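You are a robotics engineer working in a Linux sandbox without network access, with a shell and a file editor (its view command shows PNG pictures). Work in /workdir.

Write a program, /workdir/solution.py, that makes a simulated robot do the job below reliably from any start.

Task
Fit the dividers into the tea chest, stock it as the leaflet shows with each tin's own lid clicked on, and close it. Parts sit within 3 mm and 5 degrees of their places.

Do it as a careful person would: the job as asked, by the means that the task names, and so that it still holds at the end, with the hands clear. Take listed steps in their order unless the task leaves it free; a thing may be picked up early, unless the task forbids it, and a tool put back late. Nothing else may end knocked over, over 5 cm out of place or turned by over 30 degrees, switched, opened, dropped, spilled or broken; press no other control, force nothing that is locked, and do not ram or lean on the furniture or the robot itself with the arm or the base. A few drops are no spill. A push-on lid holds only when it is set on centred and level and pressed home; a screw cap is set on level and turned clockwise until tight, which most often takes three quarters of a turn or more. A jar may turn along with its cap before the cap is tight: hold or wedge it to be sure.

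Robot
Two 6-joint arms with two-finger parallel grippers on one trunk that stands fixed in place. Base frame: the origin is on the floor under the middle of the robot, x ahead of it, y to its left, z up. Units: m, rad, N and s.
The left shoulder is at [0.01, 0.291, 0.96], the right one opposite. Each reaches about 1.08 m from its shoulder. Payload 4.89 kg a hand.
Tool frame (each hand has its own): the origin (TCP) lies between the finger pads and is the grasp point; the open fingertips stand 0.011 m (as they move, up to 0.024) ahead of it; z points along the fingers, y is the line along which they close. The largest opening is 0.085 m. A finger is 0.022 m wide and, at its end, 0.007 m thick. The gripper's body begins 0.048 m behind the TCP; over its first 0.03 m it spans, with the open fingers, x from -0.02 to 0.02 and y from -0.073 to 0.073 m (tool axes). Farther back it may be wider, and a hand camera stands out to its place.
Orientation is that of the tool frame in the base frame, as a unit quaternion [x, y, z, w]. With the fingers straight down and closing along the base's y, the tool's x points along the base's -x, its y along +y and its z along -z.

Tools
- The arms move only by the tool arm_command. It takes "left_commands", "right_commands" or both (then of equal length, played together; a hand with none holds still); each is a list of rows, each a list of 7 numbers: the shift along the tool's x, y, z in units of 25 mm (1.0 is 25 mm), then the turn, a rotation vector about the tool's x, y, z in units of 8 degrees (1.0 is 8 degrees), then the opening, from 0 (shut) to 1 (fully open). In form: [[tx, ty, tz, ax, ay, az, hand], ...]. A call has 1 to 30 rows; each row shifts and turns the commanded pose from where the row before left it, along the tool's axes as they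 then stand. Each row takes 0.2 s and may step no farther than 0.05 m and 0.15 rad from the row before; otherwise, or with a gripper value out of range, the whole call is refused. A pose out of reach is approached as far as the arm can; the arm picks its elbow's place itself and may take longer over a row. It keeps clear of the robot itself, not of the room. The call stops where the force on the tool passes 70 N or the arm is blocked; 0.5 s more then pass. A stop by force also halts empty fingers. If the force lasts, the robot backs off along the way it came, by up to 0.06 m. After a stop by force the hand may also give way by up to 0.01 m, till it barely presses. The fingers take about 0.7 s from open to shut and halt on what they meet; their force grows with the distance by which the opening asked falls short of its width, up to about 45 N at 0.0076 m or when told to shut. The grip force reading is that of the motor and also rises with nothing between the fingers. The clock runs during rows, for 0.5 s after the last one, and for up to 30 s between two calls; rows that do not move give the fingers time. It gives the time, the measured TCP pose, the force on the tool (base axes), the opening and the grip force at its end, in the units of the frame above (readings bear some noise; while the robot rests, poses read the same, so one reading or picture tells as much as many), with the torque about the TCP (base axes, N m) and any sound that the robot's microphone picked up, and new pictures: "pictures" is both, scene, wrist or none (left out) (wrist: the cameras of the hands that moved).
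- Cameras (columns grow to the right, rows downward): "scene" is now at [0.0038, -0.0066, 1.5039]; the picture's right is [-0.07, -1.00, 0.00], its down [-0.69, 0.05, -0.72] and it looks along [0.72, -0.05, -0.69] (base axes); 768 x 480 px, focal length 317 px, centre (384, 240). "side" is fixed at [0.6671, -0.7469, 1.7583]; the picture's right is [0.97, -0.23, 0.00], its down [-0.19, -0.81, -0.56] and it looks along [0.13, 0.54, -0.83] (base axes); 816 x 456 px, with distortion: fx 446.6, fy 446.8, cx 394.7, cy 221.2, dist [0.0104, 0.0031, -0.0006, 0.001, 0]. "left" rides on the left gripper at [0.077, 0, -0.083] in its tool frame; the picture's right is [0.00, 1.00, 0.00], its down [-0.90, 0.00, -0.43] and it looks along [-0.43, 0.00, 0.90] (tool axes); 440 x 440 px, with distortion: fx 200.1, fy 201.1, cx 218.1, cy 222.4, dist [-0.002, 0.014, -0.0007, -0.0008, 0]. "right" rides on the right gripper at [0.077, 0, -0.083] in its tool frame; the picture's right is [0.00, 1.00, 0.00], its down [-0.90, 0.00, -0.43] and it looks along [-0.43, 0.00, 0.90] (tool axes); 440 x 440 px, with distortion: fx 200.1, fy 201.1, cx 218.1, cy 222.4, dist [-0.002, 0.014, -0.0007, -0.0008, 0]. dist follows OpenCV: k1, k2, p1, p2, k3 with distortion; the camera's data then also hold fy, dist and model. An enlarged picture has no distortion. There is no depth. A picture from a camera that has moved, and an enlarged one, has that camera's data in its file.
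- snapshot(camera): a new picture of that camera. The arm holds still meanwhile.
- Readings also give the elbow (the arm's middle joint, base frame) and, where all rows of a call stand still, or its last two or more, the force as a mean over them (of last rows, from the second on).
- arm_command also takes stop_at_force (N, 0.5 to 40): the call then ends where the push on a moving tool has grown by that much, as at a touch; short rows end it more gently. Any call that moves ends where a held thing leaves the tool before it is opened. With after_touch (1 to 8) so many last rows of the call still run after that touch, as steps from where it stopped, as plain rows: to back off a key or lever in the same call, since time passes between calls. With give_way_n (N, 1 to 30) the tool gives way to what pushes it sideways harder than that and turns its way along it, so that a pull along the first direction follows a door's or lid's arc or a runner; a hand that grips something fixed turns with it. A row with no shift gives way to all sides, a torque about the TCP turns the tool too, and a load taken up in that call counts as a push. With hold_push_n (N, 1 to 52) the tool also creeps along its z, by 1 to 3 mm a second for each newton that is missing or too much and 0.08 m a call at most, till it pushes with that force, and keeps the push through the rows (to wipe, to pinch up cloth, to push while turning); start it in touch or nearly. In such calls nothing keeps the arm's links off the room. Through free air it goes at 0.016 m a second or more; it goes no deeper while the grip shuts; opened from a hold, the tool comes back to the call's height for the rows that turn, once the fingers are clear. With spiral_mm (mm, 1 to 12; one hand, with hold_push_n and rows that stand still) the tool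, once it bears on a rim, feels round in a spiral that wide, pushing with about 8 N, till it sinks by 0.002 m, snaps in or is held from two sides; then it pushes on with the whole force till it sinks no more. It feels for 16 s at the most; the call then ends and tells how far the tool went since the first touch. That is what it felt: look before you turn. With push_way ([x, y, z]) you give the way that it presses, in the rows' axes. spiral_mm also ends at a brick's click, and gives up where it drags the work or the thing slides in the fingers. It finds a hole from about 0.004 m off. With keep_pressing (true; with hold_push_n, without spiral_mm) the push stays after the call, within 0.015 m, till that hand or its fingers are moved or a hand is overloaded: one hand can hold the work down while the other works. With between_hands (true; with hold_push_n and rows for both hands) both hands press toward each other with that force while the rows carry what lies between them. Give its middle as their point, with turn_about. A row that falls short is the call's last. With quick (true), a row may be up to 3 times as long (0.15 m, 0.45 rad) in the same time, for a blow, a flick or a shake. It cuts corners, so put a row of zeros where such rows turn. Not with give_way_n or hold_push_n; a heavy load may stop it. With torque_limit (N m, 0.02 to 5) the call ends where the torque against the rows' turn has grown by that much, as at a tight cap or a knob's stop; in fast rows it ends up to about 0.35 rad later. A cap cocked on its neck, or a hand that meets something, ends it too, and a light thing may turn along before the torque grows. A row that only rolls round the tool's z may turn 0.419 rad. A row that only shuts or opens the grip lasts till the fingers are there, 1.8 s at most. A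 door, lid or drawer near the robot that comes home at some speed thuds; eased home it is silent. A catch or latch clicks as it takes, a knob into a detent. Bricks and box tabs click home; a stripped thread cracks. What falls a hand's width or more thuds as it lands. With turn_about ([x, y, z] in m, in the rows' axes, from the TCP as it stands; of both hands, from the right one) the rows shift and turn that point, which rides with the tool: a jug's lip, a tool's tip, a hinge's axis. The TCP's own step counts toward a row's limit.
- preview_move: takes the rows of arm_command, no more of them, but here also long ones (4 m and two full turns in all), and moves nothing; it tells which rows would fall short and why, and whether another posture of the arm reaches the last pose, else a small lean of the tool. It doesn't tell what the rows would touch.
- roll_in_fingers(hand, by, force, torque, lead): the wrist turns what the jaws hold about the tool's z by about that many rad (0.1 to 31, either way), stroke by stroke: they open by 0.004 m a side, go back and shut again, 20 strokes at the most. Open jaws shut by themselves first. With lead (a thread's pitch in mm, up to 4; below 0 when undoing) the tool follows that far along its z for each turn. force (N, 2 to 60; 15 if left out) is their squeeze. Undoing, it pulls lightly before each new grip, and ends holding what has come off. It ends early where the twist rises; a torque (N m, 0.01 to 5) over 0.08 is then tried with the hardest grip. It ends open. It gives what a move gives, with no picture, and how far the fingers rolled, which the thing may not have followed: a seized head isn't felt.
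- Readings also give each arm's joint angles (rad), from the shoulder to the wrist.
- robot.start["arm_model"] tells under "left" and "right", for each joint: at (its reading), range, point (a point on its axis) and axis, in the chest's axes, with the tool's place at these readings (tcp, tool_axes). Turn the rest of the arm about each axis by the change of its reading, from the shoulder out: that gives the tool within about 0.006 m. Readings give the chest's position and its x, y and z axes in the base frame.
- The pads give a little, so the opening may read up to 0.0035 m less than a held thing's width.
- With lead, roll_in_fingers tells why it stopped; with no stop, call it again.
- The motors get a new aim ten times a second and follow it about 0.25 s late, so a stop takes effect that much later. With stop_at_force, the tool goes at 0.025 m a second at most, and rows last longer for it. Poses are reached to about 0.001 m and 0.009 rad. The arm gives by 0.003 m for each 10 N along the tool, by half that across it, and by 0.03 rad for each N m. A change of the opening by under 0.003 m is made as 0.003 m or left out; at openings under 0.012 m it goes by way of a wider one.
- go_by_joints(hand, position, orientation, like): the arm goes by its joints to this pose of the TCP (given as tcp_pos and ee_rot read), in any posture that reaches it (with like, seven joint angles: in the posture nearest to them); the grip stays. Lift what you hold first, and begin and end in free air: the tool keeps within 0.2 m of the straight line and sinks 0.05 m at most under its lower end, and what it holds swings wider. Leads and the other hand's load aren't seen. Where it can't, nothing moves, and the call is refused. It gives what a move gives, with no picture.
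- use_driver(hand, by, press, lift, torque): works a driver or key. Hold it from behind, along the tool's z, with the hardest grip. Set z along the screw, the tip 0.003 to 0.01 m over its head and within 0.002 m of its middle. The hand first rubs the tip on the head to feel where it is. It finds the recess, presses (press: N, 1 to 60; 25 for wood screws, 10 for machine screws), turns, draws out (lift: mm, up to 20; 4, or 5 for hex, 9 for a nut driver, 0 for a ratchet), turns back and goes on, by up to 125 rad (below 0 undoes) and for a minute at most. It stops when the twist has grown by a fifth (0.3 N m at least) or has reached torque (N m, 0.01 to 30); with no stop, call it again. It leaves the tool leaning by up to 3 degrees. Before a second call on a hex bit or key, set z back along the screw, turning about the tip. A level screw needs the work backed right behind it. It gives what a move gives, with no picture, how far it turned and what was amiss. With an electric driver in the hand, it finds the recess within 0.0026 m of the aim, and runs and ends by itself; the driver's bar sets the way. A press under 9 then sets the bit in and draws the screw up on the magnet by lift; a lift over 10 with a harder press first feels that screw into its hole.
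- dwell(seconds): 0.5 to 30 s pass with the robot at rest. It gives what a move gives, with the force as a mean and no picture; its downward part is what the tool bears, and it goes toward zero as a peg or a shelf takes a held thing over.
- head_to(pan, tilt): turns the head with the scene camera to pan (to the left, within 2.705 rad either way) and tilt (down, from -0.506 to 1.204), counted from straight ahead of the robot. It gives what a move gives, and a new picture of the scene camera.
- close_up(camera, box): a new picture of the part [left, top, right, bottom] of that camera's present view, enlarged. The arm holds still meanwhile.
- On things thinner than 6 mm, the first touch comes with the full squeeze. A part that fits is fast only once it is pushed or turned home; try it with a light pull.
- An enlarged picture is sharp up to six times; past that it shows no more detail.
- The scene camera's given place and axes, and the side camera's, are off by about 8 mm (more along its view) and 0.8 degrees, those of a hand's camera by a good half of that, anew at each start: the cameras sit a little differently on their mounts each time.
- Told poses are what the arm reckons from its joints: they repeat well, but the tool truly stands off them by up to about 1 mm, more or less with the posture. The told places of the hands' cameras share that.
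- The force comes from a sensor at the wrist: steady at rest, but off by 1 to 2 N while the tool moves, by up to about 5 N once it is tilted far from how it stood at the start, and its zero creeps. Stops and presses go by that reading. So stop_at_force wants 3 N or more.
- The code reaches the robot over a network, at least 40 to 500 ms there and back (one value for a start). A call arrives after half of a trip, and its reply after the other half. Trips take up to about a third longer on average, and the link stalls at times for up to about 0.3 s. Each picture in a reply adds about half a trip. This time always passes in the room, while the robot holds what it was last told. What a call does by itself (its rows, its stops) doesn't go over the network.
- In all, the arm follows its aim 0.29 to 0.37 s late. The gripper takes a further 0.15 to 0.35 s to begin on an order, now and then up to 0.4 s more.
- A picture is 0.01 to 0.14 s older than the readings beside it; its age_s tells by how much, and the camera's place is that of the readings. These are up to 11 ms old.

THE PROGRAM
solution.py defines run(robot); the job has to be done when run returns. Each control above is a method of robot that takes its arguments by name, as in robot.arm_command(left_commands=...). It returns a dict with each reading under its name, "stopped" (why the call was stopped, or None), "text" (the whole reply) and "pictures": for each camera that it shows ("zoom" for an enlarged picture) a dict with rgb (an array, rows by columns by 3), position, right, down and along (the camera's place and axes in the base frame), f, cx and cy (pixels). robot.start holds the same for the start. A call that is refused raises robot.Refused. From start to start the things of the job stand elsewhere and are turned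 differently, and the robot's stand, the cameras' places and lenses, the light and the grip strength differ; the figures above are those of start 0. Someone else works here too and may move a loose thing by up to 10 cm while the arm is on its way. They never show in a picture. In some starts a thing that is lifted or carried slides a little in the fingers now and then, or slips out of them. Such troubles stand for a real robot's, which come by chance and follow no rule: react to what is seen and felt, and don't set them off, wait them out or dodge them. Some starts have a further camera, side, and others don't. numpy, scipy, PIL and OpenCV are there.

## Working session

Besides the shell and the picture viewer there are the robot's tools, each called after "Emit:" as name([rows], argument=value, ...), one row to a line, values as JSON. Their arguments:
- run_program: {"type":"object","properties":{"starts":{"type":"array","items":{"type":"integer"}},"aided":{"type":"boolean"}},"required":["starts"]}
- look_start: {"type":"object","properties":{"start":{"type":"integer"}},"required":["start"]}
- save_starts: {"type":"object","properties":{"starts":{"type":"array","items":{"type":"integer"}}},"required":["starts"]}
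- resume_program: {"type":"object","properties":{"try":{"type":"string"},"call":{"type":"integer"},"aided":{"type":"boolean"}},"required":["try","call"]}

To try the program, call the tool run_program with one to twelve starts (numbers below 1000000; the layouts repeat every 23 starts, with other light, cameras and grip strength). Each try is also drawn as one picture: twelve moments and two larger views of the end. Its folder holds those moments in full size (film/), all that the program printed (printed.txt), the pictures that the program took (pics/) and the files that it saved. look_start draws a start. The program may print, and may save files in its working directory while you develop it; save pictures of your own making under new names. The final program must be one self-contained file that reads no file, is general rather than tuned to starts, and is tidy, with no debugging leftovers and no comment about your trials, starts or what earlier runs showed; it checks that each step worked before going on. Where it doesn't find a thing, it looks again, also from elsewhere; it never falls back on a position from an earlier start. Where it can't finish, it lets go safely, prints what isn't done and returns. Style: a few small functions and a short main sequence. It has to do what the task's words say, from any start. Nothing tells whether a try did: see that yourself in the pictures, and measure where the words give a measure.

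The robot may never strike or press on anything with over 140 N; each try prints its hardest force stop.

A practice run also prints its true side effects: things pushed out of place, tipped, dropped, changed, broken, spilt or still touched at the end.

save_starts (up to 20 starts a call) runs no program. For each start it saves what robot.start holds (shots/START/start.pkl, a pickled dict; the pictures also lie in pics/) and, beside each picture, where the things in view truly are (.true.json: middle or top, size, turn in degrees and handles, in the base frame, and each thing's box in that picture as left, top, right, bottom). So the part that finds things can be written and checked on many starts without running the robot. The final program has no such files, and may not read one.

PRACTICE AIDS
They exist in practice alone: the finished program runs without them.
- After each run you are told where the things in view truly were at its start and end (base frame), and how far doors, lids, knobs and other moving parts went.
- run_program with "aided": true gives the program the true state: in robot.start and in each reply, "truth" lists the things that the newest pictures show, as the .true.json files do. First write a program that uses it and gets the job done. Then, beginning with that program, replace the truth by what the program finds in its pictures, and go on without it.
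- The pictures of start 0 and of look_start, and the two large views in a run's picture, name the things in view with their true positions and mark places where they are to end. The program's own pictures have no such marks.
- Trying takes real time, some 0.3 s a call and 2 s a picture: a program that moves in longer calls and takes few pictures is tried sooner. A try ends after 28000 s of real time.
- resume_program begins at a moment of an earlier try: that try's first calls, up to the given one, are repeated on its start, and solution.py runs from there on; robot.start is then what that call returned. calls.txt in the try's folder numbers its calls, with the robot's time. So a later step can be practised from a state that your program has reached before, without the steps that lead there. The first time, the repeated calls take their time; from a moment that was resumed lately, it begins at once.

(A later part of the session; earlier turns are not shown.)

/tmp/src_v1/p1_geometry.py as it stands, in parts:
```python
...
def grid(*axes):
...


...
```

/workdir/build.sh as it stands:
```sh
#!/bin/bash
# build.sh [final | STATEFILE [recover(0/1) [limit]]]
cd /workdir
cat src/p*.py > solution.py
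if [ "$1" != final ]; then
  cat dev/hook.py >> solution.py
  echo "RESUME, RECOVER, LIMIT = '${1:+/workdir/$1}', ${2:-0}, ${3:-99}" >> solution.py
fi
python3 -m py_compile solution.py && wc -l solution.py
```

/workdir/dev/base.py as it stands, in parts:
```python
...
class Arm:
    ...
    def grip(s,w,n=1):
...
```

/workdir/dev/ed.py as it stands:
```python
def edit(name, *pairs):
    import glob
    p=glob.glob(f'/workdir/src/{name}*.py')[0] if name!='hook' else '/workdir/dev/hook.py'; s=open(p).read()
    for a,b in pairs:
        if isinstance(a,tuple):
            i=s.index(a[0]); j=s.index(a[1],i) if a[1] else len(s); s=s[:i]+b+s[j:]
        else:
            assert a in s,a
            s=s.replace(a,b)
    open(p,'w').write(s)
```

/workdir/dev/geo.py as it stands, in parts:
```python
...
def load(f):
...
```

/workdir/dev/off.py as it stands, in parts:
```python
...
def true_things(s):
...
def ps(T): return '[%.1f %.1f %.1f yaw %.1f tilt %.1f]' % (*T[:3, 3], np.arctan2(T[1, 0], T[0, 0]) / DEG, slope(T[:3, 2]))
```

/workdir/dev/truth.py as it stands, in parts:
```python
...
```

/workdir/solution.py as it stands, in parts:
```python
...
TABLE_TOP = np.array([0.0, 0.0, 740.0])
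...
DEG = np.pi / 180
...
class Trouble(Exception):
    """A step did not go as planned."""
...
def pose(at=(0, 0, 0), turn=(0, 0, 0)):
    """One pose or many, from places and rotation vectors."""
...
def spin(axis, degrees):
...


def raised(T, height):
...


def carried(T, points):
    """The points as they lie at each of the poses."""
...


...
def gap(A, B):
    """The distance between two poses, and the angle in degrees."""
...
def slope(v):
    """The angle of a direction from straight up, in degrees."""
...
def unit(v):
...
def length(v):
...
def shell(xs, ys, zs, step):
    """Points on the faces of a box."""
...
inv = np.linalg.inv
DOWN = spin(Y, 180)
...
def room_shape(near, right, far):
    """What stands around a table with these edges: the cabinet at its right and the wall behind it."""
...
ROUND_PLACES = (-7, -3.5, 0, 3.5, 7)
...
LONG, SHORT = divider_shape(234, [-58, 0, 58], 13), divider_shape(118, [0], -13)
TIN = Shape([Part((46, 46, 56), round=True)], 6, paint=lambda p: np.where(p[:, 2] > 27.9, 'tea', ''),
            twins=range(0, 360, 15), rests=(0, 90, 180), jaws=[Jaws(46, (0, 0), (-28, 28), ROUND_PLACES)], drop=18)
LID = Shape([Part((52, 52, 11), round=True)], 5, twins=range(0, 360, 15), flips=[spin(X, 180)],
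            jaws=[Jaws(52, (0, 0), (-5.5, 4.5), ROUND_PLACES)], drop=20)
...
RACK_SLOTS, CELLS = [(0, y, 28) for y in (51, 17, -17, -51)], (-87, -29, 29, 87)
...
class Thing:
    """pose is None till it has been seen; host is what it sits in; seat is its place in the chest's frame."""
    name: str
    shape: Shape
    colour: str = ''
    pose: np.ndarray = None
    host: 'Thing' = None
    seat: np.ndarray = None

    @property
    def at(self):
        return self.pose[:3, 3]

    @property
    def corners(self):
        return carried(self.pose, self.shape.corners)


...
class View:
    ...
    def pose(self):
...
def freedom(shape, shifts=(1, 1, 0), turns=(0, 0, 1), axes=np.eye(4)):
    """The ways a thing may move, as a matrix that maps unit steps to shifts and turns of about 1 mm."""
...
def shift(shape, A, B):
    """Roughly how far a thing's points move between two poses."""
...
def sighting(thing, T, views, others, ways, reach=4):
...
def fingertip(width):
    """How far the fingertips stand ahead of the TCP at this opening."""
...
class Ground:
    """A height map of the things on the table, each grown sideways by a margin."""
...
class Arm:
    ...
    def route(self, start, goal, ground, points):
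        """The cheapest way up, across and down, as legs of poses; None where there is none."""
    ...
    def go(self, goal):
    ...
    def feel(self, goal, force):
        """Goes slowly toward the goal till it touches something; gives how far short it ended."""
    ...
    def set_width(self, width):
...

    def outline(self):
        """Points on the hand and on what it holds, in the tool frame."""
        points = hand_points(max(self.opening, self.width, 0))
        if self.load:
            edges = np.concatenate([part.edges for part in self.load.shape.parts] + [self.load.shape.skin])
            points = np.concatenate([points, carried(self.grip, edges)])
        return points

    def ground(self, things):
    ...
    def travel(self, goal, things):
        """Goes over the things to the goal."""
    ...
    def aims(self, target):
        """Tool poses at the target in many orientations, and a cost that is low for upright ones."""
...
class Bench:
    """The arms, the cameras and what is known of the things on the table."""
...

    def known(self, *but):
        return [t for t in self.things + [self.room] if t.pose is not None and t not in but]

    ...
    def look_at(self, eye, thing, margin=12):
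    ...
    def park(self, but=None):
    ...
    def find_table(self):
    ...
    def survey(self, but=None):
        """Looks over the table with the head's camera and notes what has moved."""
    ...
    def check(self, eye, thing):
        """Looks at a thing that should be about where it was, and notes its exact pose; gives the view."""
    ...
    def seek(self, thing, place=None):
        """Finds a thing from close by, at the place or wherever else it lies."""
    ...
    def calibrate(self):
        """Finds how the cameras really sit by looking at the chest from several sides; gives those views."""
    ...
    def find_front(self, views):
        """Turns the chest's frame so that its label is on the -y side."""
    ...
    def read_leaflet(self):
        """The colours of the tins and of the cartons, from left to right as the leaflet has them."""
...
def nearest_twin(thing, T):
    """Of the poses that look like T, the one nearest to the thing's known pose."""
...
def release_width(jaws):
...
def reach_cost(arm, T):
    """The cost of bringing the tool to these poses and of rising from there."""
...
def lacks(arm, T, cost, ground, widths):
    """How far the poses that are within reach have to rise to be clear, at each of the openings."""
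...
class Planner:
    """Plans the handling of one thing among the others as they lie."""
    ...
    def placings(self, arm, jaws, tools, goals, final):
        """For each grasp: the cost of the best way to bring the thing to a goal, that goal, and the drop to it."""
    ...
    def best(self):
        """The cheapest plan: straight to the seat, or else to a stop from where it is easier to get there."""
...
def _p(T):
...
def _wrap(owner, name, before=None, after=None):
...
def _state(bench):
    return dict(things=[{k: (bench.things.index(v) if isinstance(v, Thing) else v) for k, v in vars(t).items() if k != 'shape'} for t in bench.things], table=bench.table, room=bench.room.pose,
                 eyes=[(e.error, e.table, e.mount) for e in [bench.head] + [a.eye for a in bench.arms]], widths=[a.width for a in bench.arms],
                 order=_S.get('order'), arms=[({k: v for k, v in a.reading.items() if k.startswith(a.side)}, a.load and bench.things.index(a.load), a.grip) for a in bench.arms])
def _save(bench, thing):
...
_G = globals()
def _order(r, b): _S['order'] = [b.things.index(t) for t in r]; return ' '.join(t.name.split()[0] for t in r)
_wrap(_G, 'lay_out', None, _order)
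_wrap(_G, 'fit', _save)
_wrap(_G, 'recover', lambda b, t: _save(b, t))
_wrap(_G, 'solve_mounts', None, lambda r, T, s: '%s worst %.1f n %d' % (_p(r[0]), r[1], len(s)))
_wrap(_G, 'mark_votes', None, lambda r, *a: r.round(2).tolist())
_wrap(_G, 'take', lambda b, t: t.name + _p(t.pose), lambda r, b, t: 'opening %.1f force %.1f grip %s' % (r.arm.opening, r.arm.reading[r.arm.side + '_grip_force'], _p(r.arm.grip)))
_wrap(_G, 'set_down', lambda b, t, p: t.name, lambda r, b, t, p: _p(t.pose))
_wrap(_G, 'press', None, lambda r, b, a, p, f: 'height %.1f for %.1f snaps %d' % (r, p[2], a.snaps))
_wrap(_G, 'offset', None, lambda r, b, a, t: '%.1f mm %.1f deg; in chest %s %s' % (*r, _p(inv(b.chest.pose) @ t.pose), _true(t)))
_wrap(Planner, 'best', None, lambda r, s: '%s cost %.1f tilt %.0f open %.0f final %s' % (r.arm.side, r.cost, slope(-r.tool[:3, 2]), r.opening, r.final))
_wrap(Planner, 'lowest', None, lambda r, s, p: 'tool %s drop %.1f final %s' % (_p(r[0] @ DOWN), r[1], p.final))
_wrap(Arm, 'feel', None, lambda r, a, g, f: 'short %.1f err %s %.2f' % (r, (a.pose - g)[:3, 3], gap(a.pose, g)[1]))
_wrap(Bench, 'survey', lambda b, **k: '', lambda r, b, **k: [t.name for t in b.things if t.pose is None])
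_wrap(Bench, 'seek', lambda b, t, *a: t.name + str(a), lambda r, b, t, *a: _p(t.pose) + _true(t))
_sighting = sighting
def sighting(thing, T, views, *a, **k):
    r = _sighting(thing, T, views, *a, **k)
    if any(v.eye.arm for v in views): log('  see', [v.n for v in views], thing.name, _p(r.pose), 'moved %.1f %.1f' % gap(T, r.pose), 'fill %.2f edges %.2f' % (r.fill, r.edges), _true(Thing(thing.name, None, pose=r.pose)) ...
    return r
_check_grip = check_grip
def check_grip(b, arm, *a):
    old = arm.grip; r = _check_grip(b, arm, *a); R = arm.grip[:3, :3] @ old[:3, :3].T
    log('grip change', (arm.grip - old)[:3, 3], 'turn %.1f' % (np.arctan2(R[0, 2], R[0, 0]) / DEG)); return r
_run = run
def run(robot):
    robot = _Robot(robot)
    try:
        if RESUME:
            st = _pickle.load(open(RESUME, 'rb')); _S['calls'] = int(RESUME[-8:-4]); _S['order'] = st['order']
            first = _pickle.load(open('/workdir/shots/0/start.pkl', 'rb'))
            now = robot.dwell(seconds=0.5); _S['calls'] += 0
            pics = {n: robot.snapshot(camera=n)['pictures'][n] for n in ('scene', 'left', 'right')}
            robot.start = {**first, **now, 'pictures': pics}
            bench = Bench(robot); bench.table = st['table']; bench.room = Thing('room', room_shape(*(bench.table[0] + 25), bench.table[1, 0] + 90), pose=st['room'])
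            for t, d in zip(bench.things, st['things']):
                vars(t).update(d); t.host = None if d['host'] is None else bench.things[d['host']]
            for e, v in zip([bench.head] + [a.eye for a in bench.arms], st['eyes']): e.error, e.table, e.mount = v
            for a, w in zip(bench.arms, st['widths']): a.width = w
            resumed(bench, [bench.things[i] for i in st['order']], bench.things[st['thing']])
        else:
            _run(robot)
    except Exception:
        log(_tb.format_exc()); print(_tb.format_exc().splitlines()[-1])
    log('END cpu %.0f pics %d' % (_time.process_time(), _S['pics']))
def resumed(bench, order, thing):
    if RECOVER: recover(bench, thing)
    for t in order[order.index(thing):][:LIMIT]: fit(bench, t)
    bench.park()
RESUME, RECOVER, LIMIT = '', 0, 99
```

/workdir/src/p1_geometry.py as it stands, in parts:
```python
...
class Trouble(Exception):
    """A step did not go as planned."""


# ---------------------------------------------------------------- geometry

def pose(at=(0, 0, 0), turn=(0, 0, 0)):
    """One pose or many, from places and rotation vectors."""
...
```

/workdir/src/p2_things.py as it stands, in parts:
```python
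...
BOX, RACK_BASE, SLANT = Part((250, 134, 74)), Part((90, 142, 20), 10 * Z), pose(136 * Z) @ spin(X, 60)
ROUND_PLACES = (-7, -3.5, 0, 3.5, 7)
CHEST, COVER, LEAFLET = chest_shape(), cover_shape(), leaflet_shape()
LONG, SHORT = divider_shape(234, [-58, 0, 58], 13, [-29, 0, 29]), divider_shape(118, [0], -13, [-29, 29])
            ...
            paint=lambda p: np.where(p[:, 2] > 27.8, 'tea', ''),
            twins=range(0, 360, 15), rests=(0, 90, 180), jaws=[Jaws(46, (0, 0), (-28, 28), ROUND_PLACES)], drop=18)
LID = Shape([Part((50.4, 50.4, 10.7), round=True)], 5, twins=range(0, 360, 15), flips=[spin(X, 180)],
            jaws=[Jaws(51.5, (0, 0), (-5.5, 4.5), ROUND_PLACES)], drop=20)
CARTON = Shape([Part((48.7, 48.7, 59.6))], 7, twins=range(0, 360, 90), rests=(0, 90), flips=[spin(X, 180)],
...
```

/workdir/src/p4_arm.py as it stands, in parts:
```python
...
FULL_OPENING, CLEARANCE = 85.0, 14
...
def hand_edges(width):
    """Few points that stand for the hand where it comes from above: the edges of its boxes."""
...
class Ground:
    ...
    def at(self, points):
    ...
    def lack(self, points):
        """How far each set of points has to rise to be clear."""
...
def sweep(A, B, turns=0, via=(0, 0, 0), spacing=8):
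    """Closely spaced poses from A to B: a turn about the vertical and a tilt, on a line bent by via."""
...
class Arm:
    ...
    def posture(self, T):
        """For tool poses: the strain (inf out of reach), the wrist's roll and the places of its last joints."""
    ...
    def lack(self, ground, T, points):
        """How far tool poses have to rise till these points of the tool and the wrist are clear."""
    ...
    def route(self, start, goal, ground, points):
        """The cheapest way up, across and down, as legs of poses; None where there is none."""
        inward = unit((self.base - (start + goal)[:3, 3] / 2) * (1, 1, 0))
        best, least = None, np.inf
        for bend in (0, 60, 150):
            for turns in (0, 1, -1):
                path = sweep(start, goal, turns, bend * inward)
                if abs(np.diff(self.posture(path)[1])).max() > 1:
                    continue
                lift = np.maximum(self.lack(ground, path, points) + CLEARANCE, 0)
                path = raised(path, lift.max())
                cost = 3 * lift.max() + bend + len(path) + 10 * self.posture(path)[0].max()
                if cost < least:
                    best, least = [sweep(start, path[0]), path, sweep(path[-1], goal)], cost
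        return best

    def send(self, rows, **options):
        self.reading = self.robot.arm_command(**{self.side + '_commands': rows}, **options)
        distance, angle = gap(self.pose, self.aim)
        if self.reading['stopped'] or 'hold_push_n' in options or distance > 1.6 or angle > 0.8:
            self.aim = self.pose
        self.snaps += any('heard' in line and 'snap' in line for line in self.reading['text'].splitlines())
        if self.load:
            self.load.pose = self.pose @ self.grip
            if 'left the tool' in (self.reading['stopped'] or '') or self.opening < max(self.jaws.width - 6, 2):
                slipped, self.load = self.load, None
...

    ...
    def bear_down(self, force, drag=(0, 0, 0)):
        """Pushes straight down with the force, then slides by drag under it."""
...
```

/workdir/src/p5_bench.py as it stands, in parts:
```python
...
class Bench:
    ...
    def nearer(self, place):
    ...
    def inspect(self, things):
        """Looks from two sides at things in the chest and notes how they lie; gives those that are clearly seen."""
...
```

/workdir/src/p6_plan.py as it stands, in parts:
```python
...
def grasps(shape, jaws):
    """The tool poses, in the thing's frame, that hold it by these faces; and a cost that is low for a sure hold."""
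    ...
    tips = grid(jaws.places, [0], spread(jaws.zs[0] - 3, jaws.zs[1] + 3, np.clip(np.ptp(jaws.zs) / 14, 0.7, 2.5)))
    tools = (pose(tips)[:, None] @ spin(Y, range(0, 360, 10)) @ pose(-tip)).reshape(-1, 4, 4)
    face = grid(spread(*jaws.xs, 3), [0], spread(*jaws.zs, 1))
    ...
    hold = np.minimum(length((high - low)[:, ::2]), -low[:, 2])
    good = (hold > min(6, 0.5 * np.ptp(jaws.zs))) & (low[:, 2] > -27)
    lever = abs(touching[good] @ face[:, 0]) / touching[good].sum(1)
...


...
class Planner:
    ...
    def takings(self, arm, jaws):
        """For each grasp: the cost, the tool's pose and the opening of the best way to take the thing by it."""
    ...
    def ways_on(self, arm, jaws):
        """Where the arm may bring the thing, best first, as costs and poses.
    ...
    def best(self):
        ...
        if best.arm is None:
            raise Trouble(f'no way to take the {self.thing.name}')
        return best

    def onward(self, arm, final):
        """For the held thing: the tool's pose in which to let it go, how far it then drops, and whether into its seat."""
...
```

```bash
cd /workdir && cat > /tmp/e2.py <<'E'
exec(open('/workdir/dev/ed.py').read())
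edit('p6',(("    def onward(",""),'''    def onward(self, arm, direct):
        """For the held thing: the tool's pose in which to let it go, its drop, and whether that is the direct way on."""
        grasp = inv(arm.grip)
        for way, (_, goals) in enumerate(self.ways_on(arm, arm.jaws)):
            if way or direct:
                cost, goal, drop = self.placings(arm, arm.jaws, grasp[None], goals)
                if np.isfinite(cost[0]):
                    return raised(goal[0] @ grasp, drop[0]), drop[0], not way
        raise Trouble(f'no way to set the {self.thing.name} down')


'''))
E
python3 /tmp/e2.py
cat > src/p7_job.py <<'E'
# ---------------------------------------------------------------- handling

def is_near(A, B, distance=12, angle=10):
    return np.less(gap(A, B), (distance, angle)).all()


def take(bench, thing):
    """Goes over the thing, looks at it from there and grips it; gives the plan for it."""
    looked = None
    for _ in range(6):
        plan = Planner(bench, thing).best()
        arm = plan.arm
        bench.park(but=arm)
        if abs(arm.width - plan.opening) > 1:
            arm.set_width(plan.opening)
        above = arm.above(plan.tool, bench.known())
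        if looked is arm and is_near(arm.pose, above):
            break
        arm.travel(above, bench.known())
        bench.check(arm.eye, thing)
        looked = arm
    else:
        raise Trouble(f'the {thing.name} does not stay put')
    arm.go(above)
    if arm.feel(plan.tool, 7) > 2.5:
        raise Trouble(f'the fingers met something on their way to the {thing.name}')
    arm.set_width(plan.jaws.width - plan.jaws.squeeze)
    if not -min(3.8, plan.jaws.squeeze - 1) < arm.opening - plan.jaws.width < 2:
        raise Trouble(f'the fingers did not close on the {thing.name}')
    arm.load, arm.jaws, arm.grip, thing.host = thing, plan.jaws, inv(plan.grasp), None
    arm.grip[::2, 3][:2] = (inv(arm.pose) @ thing.pose)[:3:2, 3]
    return plan


def check_grip(bench, arm):
    """Notes how the held thing sits in the fingers; gives how far it has slid."""
    thing = arm.load
    ways = freedom(thing.shape, (1, 1, 1), (0, 1, 0), arm.pose)
    seen = sighting(thing, thing.pose, [bench.look_at(arm.eye, thing)], bench.known(thing), ways, 7, 6)
    if not seen.sure:
        raise Trouble(f'the {thing.name} does not show in the fingers')
    slid = shift(thing.shape, thing.pose, seen.pose)
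    thing.pose, arm.grip = seen.pose, inv(arm.pose) @ seen.pose
    return slid


def hand_over(bench, giver):
    """Holds a flat divider out to the other hand, which takes it by its top edge; gives that hand's plan."""
    thing = giver.load
    tool, _, direct = Planner(bench, thing).onward(giver, True)
    if not direct:
        raise Trouble('the hands cannot meet')
    giver.travel(tool, bench.known())
    check_grip(bench, giver)
    thing.host = hand = giver.hand
    bench.things.append(hand)
    try:
        plan = take(bench, thing)
    finally:
        bench.things.remove(hand)
    giver.release(10)
    giver.go(giver.aim @ pose(-45 * Z))
    bench.park()
    return plan


def hover(bench, arm, final):
    """Carries the held thing over its goal and looks at both from there; gives what Planner.onward does."""
    thing, looked = arm.load, False
    for _ in range(6):
        tool, drop, final = Planner(bench, thing).onward(arm, final)
        above = arm.above(tool, bench.known())
        if looked and is_near(arm.pose, above):
            arm.go(above)
            return tool, drop, final
        arm.travel(above, bench.known())
        if final:
            bench.check(arm.eye, bench.chest)
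        if check_grip(bench, arm) > 4 and thing in bench.dividers:
            final = False
        looked = True
    raise Trouble('the chest does not stay put')


def lower(bench, arm, tool, drop, final):
    """Feels the held thing's way down; tells whether it got far enough to be let go.

    A divider that misses its grooves turns in the fingers unfelt, so it is looked at once it should be in them.
    """
    thing = arm.load
    if final and thing in bench.dividers:
        if arm.feel(raised(tool, 56), 8) > 2.5 or check_grip(bench, arm) > 2.5:
            return False
        arm.feel(raised(tool, -2.5), 12)
        return True
    beyond = 0 if drop > 0.5 else 2.5 if final else 6
    return arm.feel(raised(tool, -beyond), 6) - beyond + drop < max(thing.shape.drop, 9)


def set_down(bench, arm, final):
    """Puts the held thing into its seat, or else on the table, and lets go; tells whether it went into its seat."""
    thing = arm.load
    for final in (final, final and thing not in bench.dividers, False):
        tool, drop, final = hover(bench, arm, final)
        if lower(bench, arm, tool, drop, final):
            break
        arm.go(arm.above(arm.pose, bench.known()))
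    else:
        raise Trouble(f'the {thing.name} met something on its way down')
    thing.pose = raised(tool, -drop) @ arm.grip
    arm.release(release_width(arm.jaws) - arm.jaws.width)
    arm.go(arm.above(arm.pose, bench.known()))
    return final


def press(bench, thing, point, force, drag=(0, 0, 0)):
    """Presses down on a point of the thing with shut fingers, and drags it along."""
    arm = bench.nearer(point)
    T, cost = arm.aims(point)
    tips = carried(T, shell((-11, 11), (-7, 7), (fingertip(0),) * 2, 2)) - point
    weights = np.exp(tips[..., 2:].min(1, keepdims=True) - tips[..., 2:])
    lowest = (tips * weights).sum(1) / weights.sum(1)
    lowest[:, 2] = tips[..., 2].min(1)
    T = pose(-lowest) @ T
    cost += reach_cost(arm, T, point[2]) + gap(arm.pose, T)[1] / 200
    cost[lacks(arm, raised(T, 3), cost, Ground(bench.known(thing), 1.5), [0]) > 0] = np.inf
    if not np.isfinite(cost.min()):
        raise Trouble(f'no way to press on the {thing.name}')
    tool = T[cost.argmin()]
    bench.park(but=arm)
    arm.set_width(0)
    above = arm.above(tool, bench.known(), 20)
    arm.travel(above, bench.known())
    arm.feel(raised(tool, -3), 4)
    if force > 20:
        arm.bear_down(force / 2)
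    arm.bear_down(force, drag)
    arm.go(raised(arm.aim, 20))


def remedy(bench, thing):
    """The point, the force and the drag with which to press a thing into its exact place; None where it is there."""
    seat, top = nearest_twin(thing, bench.chest.pose @ thing.seat), thing.shape.top
    actual, wanted = carried(thing.pose, top), carried(seat, top)
    middle, miss, proud = actual.mean(0), (wanted - actual).mean(0) * (1, 1, 0), (actual - wanted)[:, 2]
    high = carried(thing.pose, top - np.clip(top, -18, 18) * (1, 1, 0))[proud.argmax()]
    if proud.max() > 2.2:
        if thing in bench.dividers:
            return high, 20, 0 * miss
        return high, 5, 4 * unit((high - middle) * (1, 1, 0)) if thing.shape is LID else miss
    if length(miss) > 2.2 and thing.shape is not TIN:
        return middle - 8 * unit(miss), 5, miss
    return None


def settle(bench, thing):
    """Looks at a thing in the chest and sets it right with the fingertips; tells whether it then is in its place."""
    for _ in range(5):
        if not bench.inspect([thing]) or not is_placed(bench, thing):
            raise Trouble(f'the {thing.name} is not in its place')
        thing.host = bench.chest
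        if not (push := remedy(bench, thing)):
            return True
        press(bench, thing, *push)
    return False


def is_placed(bench, thing):
    """Whether the thing is in or over its seat."""
    seat = nearest_twin(thing, bench.chest.pose @ thing.seat)
    rise = (thing.at - seat[:3, 3])[2]
    return is_near(thing.pose, raised(seat, rise), 10, 20) and -5 < rise < (60 if thing in bench.dividers else 10)


def free_hands(bench):
    """Draws the hands back; what they hold is put on the table."""
    for arm in sorted(bench.arms, key=lambda arm: bool(arm.load)):
        if arm.load:
            try:
                set_down(bench, arm, False)
            except Trouble:
                if arm.load:
                    arm.feel(raised(arm.pose, -arm.load.corners[:, 2].min()), 5)
        if not is_near(arm.pose, arm.home):
            arm.release(max(4, 14 - arm.opening))
            arm.go(arm.above(arm.pose, bench.known(), 30))
    bench.park()


def find_again(bench, thing):
    free_hands(bench)
    place = None if thing.pose is None else thing.at
    thing.pose = thing.host = None
    bench.survey(but=thing)
    bench.seek(thing, place)


def bring(bench, thing):
    """Moves the thing to its seat or to a stop on its way; tells which."""
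    plan = take(bench, thing)
    if plan.jaws is not thing.shape.jaws[0]:
        plan = hand_over(bench, plan.arm)
    return set_down(bench, plan.arm, plan.final)


def fit(bench, thing):
    """Brings a thing to its seat, as often as it takes."""
    lost, placed = thing.pose is None, thing.host is bench.chest
    if not placed:
        bench.survey()
    for _ in range(12):
        try:
            if lost:
                find_again(bench, thing)
                lost, placed = False, is_placed(bench, thing)
            if (placed or bring(bench, thing)) and settle(bench, thing):
                return
            placed = False
        except Trouble:
            lost = True
    thing.host = None
    raise Trouble(f'the {thing.name} could not be fitted')


# ---------------------------------------------------------------- the job

def prepare(bench):
    """Finds the table and the things on it, and how the cameras really sit."""
    bench.park()
    bench.find_table()
    bench.survey()
    if bench.chest.pose is None:
        bench.seek(bench.chest)
    bench.find_front(bench.calibrate())
    bench.survey()
    for thing in bench.things:
        if thing.pose is None and thing is not bench.rack:
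            bench.seek(thing)


def lay_out(bench):
    """Gives each thing its seat as the leaflet shows it; gives the tins, lids and cartons in the order of their fitting."""
    tin_colours, carton_colours = bench.read_leaflet()
    bench.dividers[0].seat, bench.cover.seat = pose(-7 * Z), pose(50 * Z)
    for divider, x in zip(bench.dividers[1:], (-58, 0, 58)):
        divider.seat = pose((x, 0, -7), 90 * DEG * Z)
    for x, tin, carton in zip(CELLS, tin_colours, carton_colours):
        bench.tins[tin].seat, bench.lids[tin].seat = (pose((0.993 * x, 28.4, z)) for z in (-1, 25.5))
        bench.cartons[carton].seat = pose((x, -29, 1))
    return ([kind[tin_colours[i]] for i in (0, 3, 1, 2)] for kind in (bench.tins, bench.lids)), \
        [bench.cartons[carton_colours[i]] for i in (1, 2, 0, 3)]


def close_tin(bench, tin, lid):
    """Sets the lid on its tin and presses it till it is heard to click."""
    seat, snaps = lid.seat.copy(), bench.snaps
    lid.seat[:2, 3] = (seat + inv(bench.chest.pose) @ tin.pose)[:2, 3] / 2
    for force in (32, 45, 45):
        fit(bench, lid)
        if bench.snaps > snaps:
            break
        press(bench, lid, carried(lid.pose, LID.top).mean(0), force)
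    lid.seat = seat
    if bench.snaps == snaps:
        print(f'The {lid.name} was pressed home, but not heard to click.')


def review(bench, things):
    """Looks over the things in the chest once more, and sets right what has shifted."""
    seen = bench.inspect(things)
    for thing in things:
        if thing not in seen or remedy(bench, thing):
            fit(bench, thing)


def stock(bench):
    prepare(bench)
    (tins, lids), cartons = lay_out(bench)
    for thing in bench.dividers + tins:
        fit(bench, thing)
    for tin, lid in zip(tins, lids):
        close_tin(bench, tin, lid)
    for carton in cartons:
        fit(bench, carton)
    review(bench, lids + cartons)
    fit(bench, bench.cover)


def run(robot):
    bench = Bench(robot)
    for step in (stock, free_hands):
        try:
            step(bench)
        except (Trouble, robot.Refused) as trouble:
            left = [t.name for t in bench.things if t.shape.jaws and t.host is not bench.chest]
            print(f'Stopped: {trouble}. Not in place: {", ".join(left) or "nothing"}.')
E
cat > /tmp/e3.py <<'E'
exec(open('/workdir/dev/ed.py').read())
edit('p4',("    def outline(self):",'''    def release(self, play):
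        self.load = None
        self.set_width(self.opening + play)

    def outline(self):'''))
edit('p5',("    def known(self, *but):",'''    @property
    def snaps(self):
        return sum(arm.snaps for arm in self.arms)

    def known(self, *but):'''))
edit('p7',("""    arm.grip[::2, 3][:2] = (inv(arm.pose) @ thing.pose)[:3:2, 3]
""","""    arm.grip[[0, 2], 3] = (inv(arm.pose) @ thing.pose)[[0, 2], 3]
"""),
("    arm.release(release_width(arm.jaws) - arm.jaws.width)","    arm.release(release_width(arm.jaws))"),
("giver.release(10)","giver.release(giver.opening + 10)"),
("arm.release(max(4, 14 - arm.opening))","arm.release(max(arm.opening + 4, 14))"))
edit('p4',("def release(self, play):","def release(self, width):"),("self.set_width(self.opening + play)","self.set_width(width)"))
edit('hook',
(("def _order(r, b)","_wrap(Arm, 'feel'"),'''_wrap(_G, 'fit', _save)
_wrap(_G, 'find_again', _save)
_wrap(_G, 'review', lambda b, t: '')
_wrap(_G, 'hand_over', lambda b, a: a.side)
_wrap(_G, 'free_hands', lambda b: '')
_wrap(_G, 'solve_mounts', None, lambda r, T, s: '%s worst %.1f n %d' % (_p(r[0]), r[1], len(s)))
_wrap(_G, 'mark_votes', None, lambda r, *a: r.round(2).tolist())
_wrap(_G, 'take', lambda b, t: t.name + _p(t.pose), lambda r, b, t: 'opening %.1f force %.1f grip %s' % (r.arm.opening, r.arm.reading[r.arm.side + '_grip_force'], _p(r.arm.grip)))
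_wrap(_G, 'set_down', lambda b, a, f: a.load.name)
_wrap(_G, 'press', lambda b, t, p, f, d=0 * X: '%s at %s force %d drag %s' % (t.name, (inv(t.pose) @ pose(p))[:3, 3], f, d))
def _fault(r, b, t):
    seat = nearest_twin(t, b.chest.pose @ t.seat); d = (carried(t.pose, t.shape.top) - carried(seat, t.shape.top)) @ b.chest.pose[:3, :3]
    tr = [x for x in _S['truth'].get('all', []) if x['name'] == 'tea chest']; me = [x for x in _S['truth'].get('all', []) if x['name'] == t.name.rstrip(' 123')]; true = ''
    if tr and me:
        me = min(me, key=lambda x: length(1000 * np.array(x['centre']) - TABLE_TOP - t.at))
        true = 'TRUE %s t%s' % (1000 * (np.array(me['centre']) - tr[0]['centre']) @ b.chest.pose[:3, :3] - t.seat[:3, 3], me.get('tilt'))
    return '%s off %s proud %.1f turn %.1f %s %s' % (t.name, d.mean(0), d[:, 2].max(), gap(t.pose, seat)[1], 'PUSH' if r else 'ok', true)
_wrap(_G, 'remedy', None, _fault)
_wrap(Planner, 'best', None, lambda r, s: '%s cost %.1f tilt %.0f open %.0f final %s' % (r.arm.side, r.cost, slope(-r.tool[:3, 2]), r.opening, r.final))
_wrap(Planner, 'onward', None, lambda r, s, *a: 'tool %s drop %.1f final %s' % (_p(r[0] @ DOWN), r[1], r[2]))
'''),
("def check_grip(b, arm, *a):","def check_grip(b, arm, *a):"),
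("'turn %.1f' % (np.arctan2(R[0, 2], R[0, 0]) / DEG))","'turn %.1f slid %.1f' % (np.arctan2(R[0, 2], R[0, 0]) / DEG, r))"),
("""{k: (bench.things.index(v) if isinstance(v, Thing) else v) for k, v in vars(t).items() if k != 'shape'} for t in bench.things]""",
 """{k: ((bench.things.index(v) if v in bench.things[:21] else None) if isinstance(v, Thing) else v) for k, v in vars(t).items() if k != 'shape'} for t in bench.things[:20]]"""),
("v in bench.things[:21]","v in bench.things[:20]"),
("order=_S.get('order'), ",""),
("; _S['order'] = st['order']",""),
("resumed(bench, [bench.things[i] for i in st['order']], bench.things[st['thing']])","resumed(bench, bench.things[st['thing']])"),
(("def resumed(",""),'''def resumed(bench, thing):
    order = bench.dividers + sorted(bench.tins.values(), key=lambda t: -abs(t.seat[0, 3]) - t.seat[0, 3] / -100) 
    order += [bench.lids[t.colour] for t in order[4:]] + sorted(bench.cartons.values(), key=lambda t: abs(t.seat[0, 3]) + t.seat[0, 3] / 100) + [bench.cover]
    if RECOVER: find_again(bench, thing)
    for t in order[order.index(thing):][:LIMIT]:
        if t is bench.cover: review(bench, order[8:16])
        close_tin(bench, bench.tins[t.colour], t) if t.shape is LID else fit(bench, t)
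    free_hands(bench)
'''))
E
python3 /tmp/e3.py && ./build.sh && python3 -m pyflakes solution.py 2>&1 | head
cat > dev/t_plan.py <<'E'
exec(open('/workdir/dev/off.py').read())
import pickle
class R: pass
def mkbench(s):
    r=R(); r.start=pickle.load(open(f'/workdir/shots/{s}/start.pkl','rb')); b=Bench(r)
    b.table=np.array([(570,-600),(1180,700)]); b.room=Thing('room',room_shape(595,-575,1270),pose=pose())
    tr=true_things(s); sh=[x for x in tr if x.shape is SHORT]
    for t in b.things:
        m=[x for x in tr if x.name==t.name]
        if t.shape is SHORT: t.pose=sh.pop().pose
        elif m: t.pose=m[0].pose
    b.rack.pose=b.dividers[0].pose@pose((0,-51,-28))
    tins=list(b.tins.values()); lids=list(b.lids.values()); cs=list(b.cartons.values()); xs=(-87,-29,29,87)
    b.dividers[0].seat=pose(-7*Z)
    for d,x in zip(b.dividers[1:],(-58,0,58)): d.seat=pose((x,0,-7))@spin(Z,90)
    for t,l,c,x in zip(tins,lids,cs,xs): t.seat=pose((x*.993,28.4,-1)); l.seat=pose((x*.993,28.4,25.5)); c.seat=pose((x,-29,1))
    b.cover.seat=pose(50*Z)
    for a in b.arms: a.reading={**a.reading,a.side+'_tcp_pos':(a.home[:3,3]+TABLE_TOP)/1000,a.side+'_ee_rot':[0,1,0,0]}
    return b,b.dividers+[tins[i] for i in(0,3,1,2)]+[lids[i] for i in(0,3,1,2)]+[cs[i] for i in(1,2,0,3)]+[b.cover]
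def play(b,t,loud=True,steps=3):
    for k in range(steps):
        t0=time.time(); P=Planner(b,t)
        try: p=P.best()
        except Trouble as e: print('  ',e); return None
        a=p.arm; a.load,a.jaws,a.grip=t,p.jaws,inv(p.grasp)
        tool,d,direct=P.onward(a,p.final or p.jaws is not t.shape.jaws[0]); g=raised(tool,-d)@a.grip
        tip=(p.grasp@pose(fingertip(p.jaws.width)*Z))[:3,3]; a.width=p.jaws.width; a.reading={**a.reading,a.side+'_opening':p.jaws.width/1000}
        way=a.route(p.tool,a.above(tool,b.known()),a.ground(b.known()),a.outline()) is not None; a.load=None
        if loud or not way or not p.final: print('  %-22s %-5s cost %.1f open %d tilt %2.0f/%2.0f tip x%.0f z%.1f drop %.1f %s %.1fs %s'%(t.name,a.side,p.cost,p.opening-p.jaws.width,slope(-p.tool[:3,2]),slope(-tool[:3,2]),tip[0],tip[2],d,'' if p.final else ps(g),time.time()-t0,'' if way else 'NO ROUTE'))
        t.pose=g
        if p.final: return k
if __name__=='__main__':
  for s in [int(a) for a in sys.argv[1:] if a!='-q']:
    b,order=mkbench(s); print('start',s)
    for t in order:
        if t.pose is not None: play(b,t,'-q' not in sys.argv)
        t.pose=b.chest.pose@t.seat
E
time python3 dev/t_plan.py 1 9
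```

```text
1721 solution.py
python3.13: No module named pyflakes
start 1
  long divider           left  cost 1.7 open 16 tilt  0/ 0 tip x0 z-2.5 drop 0.0  0.8s 
  short divider 1        left  cost 4.6 open 16 tilt  0/ 0 tip x-29 z-2.5 drop 0.0  0.4s 
  short divider 2        left  cost 4.6 open 16 tilt  0/ 0 tip x-29 z-2.5 drop 0.0  0.1s 
  short divider 3        left  cost 4.6 open 16 tilt  0/ 0 tip x-29 z-2.5 drop 0.0  0.1s 
  red tea tin            left  cost 2.8 open 16 tilt  0/ 0 tip x7 z13.6 drop 3.4  1.9s 
  blue tea tin           left  cost 2.9 open 16 tilt  0/ 0 tip x7 z13.6 drop 3.4  2.4s 
  yellow tea tin         left  cost 3.0 open 16 tilt 10/10 tip x4 z16.1 drop 2.8  1.9s 
  green tea tin          right cost 6.9 open 16 tilt 30/30 tip x7 z21.1 drop 2.4  0.6s 
  red tin lid            right cost 8.1 open 16 tilt 10/10 tip x7 z-1.5 drop 12.3  2.0s 
  green tin lid          left  cost 5.6 open 16 tilt 10/10 tip x4 z-2.2 drop 7.3  2.5s 
  orange tea bag carton  right cost 6.0 open 16 tilt 30/30 tip x4 z18.3 drop 2.2  1.3s 
  teal tea bag carton    left  cost 3.4 open 16 tilt  0/ 0 tip x0 z15.9 drop 7.9  0.6s NO ROUTE
  white tea bag carton   left  cost 6.7 open 16 tilt 10/10 tip x0 z23.2 drop 15.7  0.4s 
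  purple tea bag carton  left  cost 6.2 open 16 tilt  0/ 0 tip x0 z20.8 drop 16.2  0.3s 
  tea chest lid          left  cost 2.1 open 16 tilt  0/ 0 tip x0 z3.7 drop 0.0  0.4s 
start 9
  long divider           left  cost 2.5 open 16 tilt  0/ 0 tip x0 z-2.5 drop 0.0  0.1s 
  short divider 1        left  cost 4.6 open 16 tilt  0/ 0 tip x-29 z-2.5 drop 0.0  0.1s 
  short divider 2        left  cost 4.6 open 16 tilt  0/ 0 tip x-29 z-2.5 drop 0.0  0.1s 
  short divider 3        left  cost 5.1 open 16 tilt  0/ 0 tip x-29 z-2.5 drop 0.0  0.1s 
  red tea tin            left  cost 8.0 open 16 tilt 30/30 tip x-4 z18.6 drop 4.0  1.8s 
  blue tea tin           right cost 13.5 open 16 tilt 20/20 tip x7 z21.1 drop 18.0  0.9s 
  yellow tea tin         right cost 6.4 open 16 tilt 30/30 tip x4 z18.6 drop 4.0  1.5s 
  green tea tin          left  cost 3.4 open 16 tilt 10/10 tip x0 z16.1 drop 2.8  2.1s 
  red tin lid            right cost 13.8 open 16 tilt 40/40 tip x7 z3.3 drop 11.6  1.2s 
  green tin lid          right cost 9.0 open 16 tilt 30/30 tip x7 z1.2 drop 7.6  0.5s 
  orange tea bag carton  right cost 3.6 open 16 tilt 20/20 tip x4 z13.4 drop 5.4  0.3s 
  teal tea bag carton    left  cost 2.9 open 16 tilt  0/ 0 tip x0 z15.9 drop 7.9  0.3s 
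  white tea bag carton   right cost 15.4 open 10 tilt 40/40 tip x4 z28.1 drop 16.0  0.2s 
  purple tea bag carton  right cost 6.7 open 16 tilt 10/10 tip x0 z23.2 drop 15.7  0.3s 
  tea chest lid          left  cost 3.8 open 16 tilt 20/20 tip x0 z3.7 drop 0.0  0.1s 
real	0m26.046s
user	0m25.628s
sys	0m0.735s
```

```bash
cd /workdir && cat > /tmp/t.py <<'E'
__name__='x'; exec(open('/workdir/dev/t_plan.py').read())
b,order=mkbench(1)
for t in order:
    if t.name.startswith('teal'): break
    t.pose=b.chest.pose@t.seat
P=Planner(b,t); p=P.best(); a=p.arm;a.load,a.jaws,a.grip=t,p.jaws,inv(p.grasp)
tool,d,_=P.onward(a,True); a.width=49; a.reading={**a.reading,a.side+'_opening':.049}; ab=a.above(tool,b.known()); print(ps(p.tool),ps(ab),a.posture(p.tool)[:2],a.posture(ab)[:2])
g=a.ground(b.known()); inward = unit((a.base - (p.tool + ab)[:3, 3] / 2) * (1, 1, 0))
for bend in (0,60,150):
  for turns in (0,1,-1):
    path=sweep(p.tool,ab,turns,bend*inward); lift=np.maximum(a.lack(g,path,a.outline())+14,0).max(); s,r,_=a.posture(raised(path,lift))
    print(bend,turns,lift,abs(np.diff(r)).max(),s[::len(s)//8],s[-1],r.min(),r.max())
E
python3 /tmp/t.py
```

```text
Traceback (most recent call last):
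  File "/tmp/t.py", line 1, in <module>
    __name__='x'; exec(open('/workdir/dev/t_plan.py').read())
                  ~~~~^^^^^^^^^^^^^^^^^^^^^^^^^^^^^^^^^^^^^^^
  File "<string>", line 1, in <module>
  File "<string>", line 5, in <module>
  File "<string>", line 266, in <module>
AttributeError: 'NoneType' object has no attribute '__dict__'. Did you mean: '__dir__'?
```

```bash
cd /workdir && sed -i "s/^if __name__=='__main__':/if 't_plan' in sys.argv[0]:/" dev/t_plan.py && sed -i "s/^__name__='x'; //" /tmp/t.py && python3 /tmp/t.py
```

```text
[707.0 -68.0 67.2 yaw -144.0 tilt 180.0] [907.4 157.3 155.1 yaw 168.0 tilt 180.0] (array(0.), np.float64(1.108306071419581)) (array(0.37), np.float64(-0.06052173130261871))
0 0 64.80654841092279 0.030074209836774335 [0.   0.   0.   0.   0.   0.   0.   0.32  inf] inf -0.060521731302618606 1.108306071419581
0 1 67.80211957147522 6.255140146700375 [0.   0.   0.    inf 0.64 0.   0.   0.17 1.57] inf -3.1328895340737453 3.1222506126266305
0 -1 65.10212658995263 6.251889788844853 [0.   0.   0.   0.   0.1  1.03 0.   0.18 1.61] inf -3.128603432104121 3.1232863567407314
60 0 68.80357151371268 0.022228651108136432 [0. 0. 0. 0. 0. 0. 0. 0.] inf -0.060521731302618606 1.108306071419581
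60 1 68.28527621027399 6.2553285567150905 [0.   0.   0.    inf 0.67 0.   0.   0.   0.93] inf -3.1145839188894384 3.1407446378256516
60 -1 67.31896293267646 6.2518325315305106 [0.   0.   0.   0.   0.14 0.98 0.   0.   1.15] inf -3.1110799711781985 3.1407525603523117
150 0 70.17397943466919 0.01675659694268572 [0. 0. 0. 0. 0. 0. 0. 0. 0.] inf -0.060521731302618606 1.108306071419581
150 1 67.80211957147522 6.255693623874253 [0.   0.   0.    inf 0.74 0.   0.   0.   0.26] inf -3.1323188142237264 3.1233748096505267
150 -1 70.27474472297484 6.251748975185761 [0.   0.   0.   0.   0.21 0.91 0.   0.   0.61] inf -3.1361803808188182 3.115568594366943
```

```bash
cd /workdir && cat > /tmp/e4.py <<'E'
exec(open('/workdir/dev/ed.py').read())
edit('p4',(("        best, least = None, np.inf\n        for bend","    def send("),'''        best, least = None, np.inf
        for bend, turns in grid((0, 60, 150), (0, 1, -1)):
            line = sweep(start, goal, turns, bend * inward)
            if abs(np.diff(self.posture(line)[1])).max() > 1:
                continue
            z, lack, steps = line[:, 2, 3], self.lack(ground, line, points) + CLEARANCE, np.arange(len(line))
            for ramp in (1, 4):
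                heights = (np.where(lack > 0, z + lack, -np.inf) - ramp * abs(steps - steps[:, None])).max(1)
                path = raised(line, np.maximum(heights - z, 0))
                cost = 3 * max(lack.max(), 0) + bend + len(path) + 10 * ramp + 10 * self.posture(path)[0].max()
                if cost < least:
                    best, least = [sweep(start, path[0]), path, sweep(path[-1], goal)], cost
        return best

'''))
E
python3 /tmp/e4.py; time python3 dev/t_plan.py -q $(seq 0 11) > /tmp/p1.txt & time python3 dev/t_plan.py -q $(seq 12 22) > /tmp/p2.txt; wait; cat /tmp/p1.txt /tmp/p2.txt | cut -c1-130
```

```text
start 0
start 1
start 2
start 3
  purple tea bag carton  right cost 12.0 open 16 tilt  0/ 0 tip x0 z3.7 drop 0.0 [690.0 -70.0 29.8 yaw 0.0 tilt 0.0] 0.5s 
start 4
start 5
start 6
start 7
start 8
start 9
start 10
start 11
start 12
start 13
start 14
  red tea tin            right cost 11.5 open 16 tilt  0/ 0 tip x0 z6.2 drop 0.0 [760.0 -120.0 27.9 yaw 0.0 tilt 0.0] 1.6s 
   no way to take the green tin lid
start 15
  blue tea tin           right cost 10.0 open 16 tilt 10/10 tip x0 z1.2 drop 0.0 [680.0 -80.0 27.9 yaw 0.0 tilt 0.0] 1.4s 
start 16
  blue tea tin           right cost 8.9 open 16 tilt  0/ 0 tip x0 z1.2 drop 0.0 [690.0 -70.0 27.9 yaw 0.0 tilt 0.0] 1.6s 
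start 17
start 18
start 19
   no way to take the red tin lid
start 20
start 21
start 22
real	2m27.275s
user	2m24.177s
sys	0m1.111s

real	2m32.501s
user	2m29.250s
sys	0m1.144s
```

```bash
cd /workdir && cat > /tmp/t.py <<'E'
exec(open('/workdir/dev/t_plan.py').read())
for s,name in((14,'green tin lid'),(19,'red tin lid')):
    b,order=mkbench(s)
    for t in order:
        if t.name==name: break
        t.pose=b.chest.pose@t.seat
    P=Planner(b,t); print(t.at,[length((t.at-a.base)[:2]) for a in b.arms],sorted([(round(length(x.at-t.at)),x.name) for x in b.known(t)])[:3])
    tools,own=grasps(LID,LID.jaws[0]); tilt=slope(-tools[:,:3,2]).round(); print(np.unique(tilt,return_counts=True))
    T=t.pose@LID.twins@tools[:,None]
    for a in b.arms:
        for up in (0,30,60,105):
            ok=np.isfinite(a.posture(raised(T,up))[0]).any(1); print(a.side,up,np.unique(tilt[ok]))
        print(np.isfinite(P.takings(a,LID.jaws[0])[0]).sum())
d=[]
for s in range(23):
    d+=[(round(min(length(t.at[:2]-(60,y)) for y in(420,-420))),s,t.name) for t in true_things(s)]
print(sorted(d)[-12:])
E
python3 /tmp/t.py
```

```text
[1043.   -41.     5.5] [np.float64(1085.6820989589908), np.float64(1053.4028763963006)] [(130, 'orange tea bag carton'), (187, 'blue tea tin'), (193, 'blue tin lid')]
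(array([  0.,  10.,  20.,  30.,  40.,  50.,  60.,  70.,  80.,  90., 100., 110., 120., 130., 140., 150., 160., 170., 180.]), array([ 55, 106,  92,  98,  84,  80,  67,  65,  46,  44,  46,  64,  66,  84,  84,  96, 100, 120,  55]))
left 0 []
left 30 []
left 60 [50. 60.]
left 105 [50. 60. 70.]
0
right 0 [40. 50. 60. 70.]
right 30 [40. 50. 60. 70. 80.]
right 60 [40. 50. 60. 70. 80.]
right 105 [40. 50. 60. 70. 80.]
0
[1095.  -188.     5.5] [np.float64(1200.1979170120235), np.float64(1060.4881140305156)] [(247, 'purple tea bag carton'), (335, 'white tea bag carton'), (338, 'short divider 3')]
(array([  0.,  10.,  20.,  30.,  40.,  50.,  60.,  70.,  80.,  90., 100., 110., 120., 130., 140., 150., 160., 170., 180.]), array([ 55, 106,  92,  98,  84,  80,  67,  65,  46,  44,  46,  64,  66,  84,  84,  96, 100, 120,  55]))
left 0 []
left 30 []
left 60 []
left 105 []
0
right 0 [40. 50. 60. 70.]
right 30 [40. 50. 60. 70.]
right 60 [40. 50. 60. 70. 80.]
right 105 [40. 50. 60. 70. 80.]
0
[(1007, 14, 'green tea tin'), (1009, 18, 'red tin lid'), (1011, 0, 'tea chest lid'), (1013, 1, 'green tea tin'), (1015, 9, 'white tea bag carton'), (1025, 6, 'teal tea bag carton'), (1032, 10, 'red tea tin'), (1036, 22, 'yellow tea tin'), (1040, 16, 'purple tea bag carton'), (1045, 0, 'red tin lid'), (1054, 14, 'green tin lid'), (1061, 19, 'red tin lid')]
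```

```bash
cd /workdir && cat > /tmp/t.py <<'E'
exec(open('/workdir/dev/t_plan.py').read())
for s,name in((14,'green tin lid'),(19,'red tin lid')):
    b,order=mkbench(s)
    for t in order:
        if t.name==name: break
        t.pose=b.chest.pose@t.seat
    P=Planner(b,t); a=b.arms[1]
    tools,own=grasps(LID,LID.jaws[0]); tilt=slope(-tools[:,:3,2]).round()
    T=t.pose@LID.twins@tools[:,None]; c=reach_cost(a,T,0); print(np.isfinite(c).sum(),c.min())
    l=lacks(a,T,c,P.tight,(51.5,55.5)); 
    for k in (40,50,60):
        ll=np.where(tilt[:,None]==k,l,np.inf); i=np.unravel_index(ll.argmin(),ll.shape); pts=np.concatenate([hand_edges(w) for w in(51.5,55.5)]); w=carried(T[i],pts); j=(P.tight.at(w)-w[:,2]).argmax()
        print(k,ll.min(),c[i],pts[j],w[j],'tip',(tools[i[0]]@pose(fingertip(51.5)*Z))[:3,3])
    for k in range(0,61,10):
        tp=(tools[tilt==k]@pose(fingertip(51.5)*Z))[:,:3,3]; print(k,[(x,tp[abs(tp[:,0]-x)<.1,2].max(initial=-9).round(1)) for x in(0,3.5,7)])
E
python3 /tmp/t.py | sed 's/np.float64//g'
```

```text
542 3.699095809420479
40 3.8408920599396597 4.961274103458221 [ 45. -45. -80.] [ 969.12 -112.32   57.16] tip [7.   0.   3.33]
50 18.01927611702963 5.143880506550472 [ 22.  -75.  -58.5] [ 979.09 -119.45   42.98] tip [7.   0.   3.33]
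60 46.54661480259118 6.4835976257284065 [ 22.  -75.  -58.5] [ 974.3  -119.7    30.15] tip [7.   0.   4.02]
0 [(0, (-1.5)), (3.5, (-1.5)), (7, (-1.5))]
10 [(0, (-1.5)), (3.5, (-1.5)), (7, (-0.8))]
20 [(0, (-1.5)), (3.5, (-0.8)), (7, (0.5))]
30 [(0, (-1.5)), (3.5, (0.5)), (7, (2.6))]
40 [(0, (-2.2)), (3.5, (0.5)), (7, (3.3))]
50 [(0, (-3.6)), (3.5, (0.5)), (7, (3.3))]
60 [(0, (-9.0)), (3.5, (0.5)), (7, (4.0))]
321 4.216276966970744
40 5.009794141334543 5.398628225346163 [11.   25.75 20.85] [1084.36 -163.08   -3.81] tip [ 0.    0.   -2.24]
50 0.8004019177870176 7.431076789974458 [-11.    25.75  20.85] [1109.71 -209.13    0.4 ] tip [-7.    0.    3.33]
60 41.68765690991877 8.885883523093522 [-11.    25.75  20.85] [1111.   -208.23    0.69] tip [-7.    0.    4.72]
0 [(0, (-1.5)), (3.5, (-1.5)), (7, (-1.5))]
10 [(0, (-1.5)), (3.5, (-1.5)), (7, (-0.8))]
20 [(0, (-1.5)), (3.5, (-0.8)), (7, (0.5))]
30 [(0, (-1.5)), (3.5, (0.5)), (7, (2.6))]
40 [(0, (-2.2)), (3.5, (0.5)), (7, (3.3))]
50 [(0, (-3.6)), (3.5, (0.5)), (7, (3.3))]
60 [(0, (-9.0)), (3.5, (0.5)), (7, (4.0))]
```

```bash
cd /workdir && cat > /tmp/e5.py <<'E'
exec(open('/workdir/dev/ed.py').read())
edit('p6',("spin(Y, range(0, 360, 10))","spin(Y, range(0, 360, 5 if shape is LID else 10))"),("0.5 * np.ptp(jaws.zs)","0.42 * np.ptp(jaws.zs)"),
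("""            raise Trouble(f'no way to take the {self.thing.name}')""","""            raise NoRoom(f'no way to take the {self.thing.name}')"""))
edit('p2',("(-5.5, 4.5), ROUND_PLACES)","(-5.5, 4.5), (-8, -4, 0, 4, 8))"),("(-28, 28), ROUND_PLACES)","(-28, 28), (-7, -3.5, 0, 3.5, 7))"),("ROUND_PLACES = (-7, -3.5, 0, 3.5, 7)\n",""))
edit('p1',('''    """A step did not go as planned."""
''','''    """A step did not go as planned."""


class NoRoom(Trouble):
    """The hand cannot get at a thing."""
'''))
edit('p7',('''    plan = take(bench, thing)
    if plan.jaws is not''','''    try:
        plan = take(bench, thing)
    except NoRoom:
        make_room(bench, thing)
        return False
    if plan.jaws is not'''),
("def bring(bench, thing):",'''def make_room(bench, thing):
    """Moves away the loose thing that stands most in the hand's way to this one."""
    approach = thing.at + 60 * unit(bench.nearer(thing.at).base - thing.at)
    loose = [t for t in bench.known(thing) if t.shape.jaws and t.host is None and length(t.at - approach) < 100 + t.shape.radius]
    if not loose:
        raise Trouble(f'the {thing.name} is out of reach')
    set_down(bench, take(bench, min(loose, key=lambda t: length(t.at - approach))).arm, False)


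def bring(bench, thing):'''))
edit('hook',("_wrap(_G, 'review'","_wrap(_G, 'make_room', lambda b, t: t.name)\n_wrap(_G, 'review'"))
E
python3 /tmp/e5.py; python3 dev/t_plan.py 14 19 | grep -E "start|lid"; ./build.sh
```

```text
start 14
  red tin lid            left  cost 14.6 open 16 tilt 30/30 tip x-4 z1.2 drop 9.5  4.2s 
   no way to take the green tin lid
  tea chest lid          left  cost 2.5 open 16 tilt 10/10 tip x0 z4.6 drop 0.0  0.4s 
start 19
   no way to take the red tin lid
  green tin lid          left  cost 5.7 open 16 tilt  5/ 5 tip x4 z-2.2 drop 8.0  5.9s 
  tea chest lid          left  cost 3.7 open 16 tilt 20/20 tip x0 z3.7 drop 0.0  0.1s 
1739 solution.py
```

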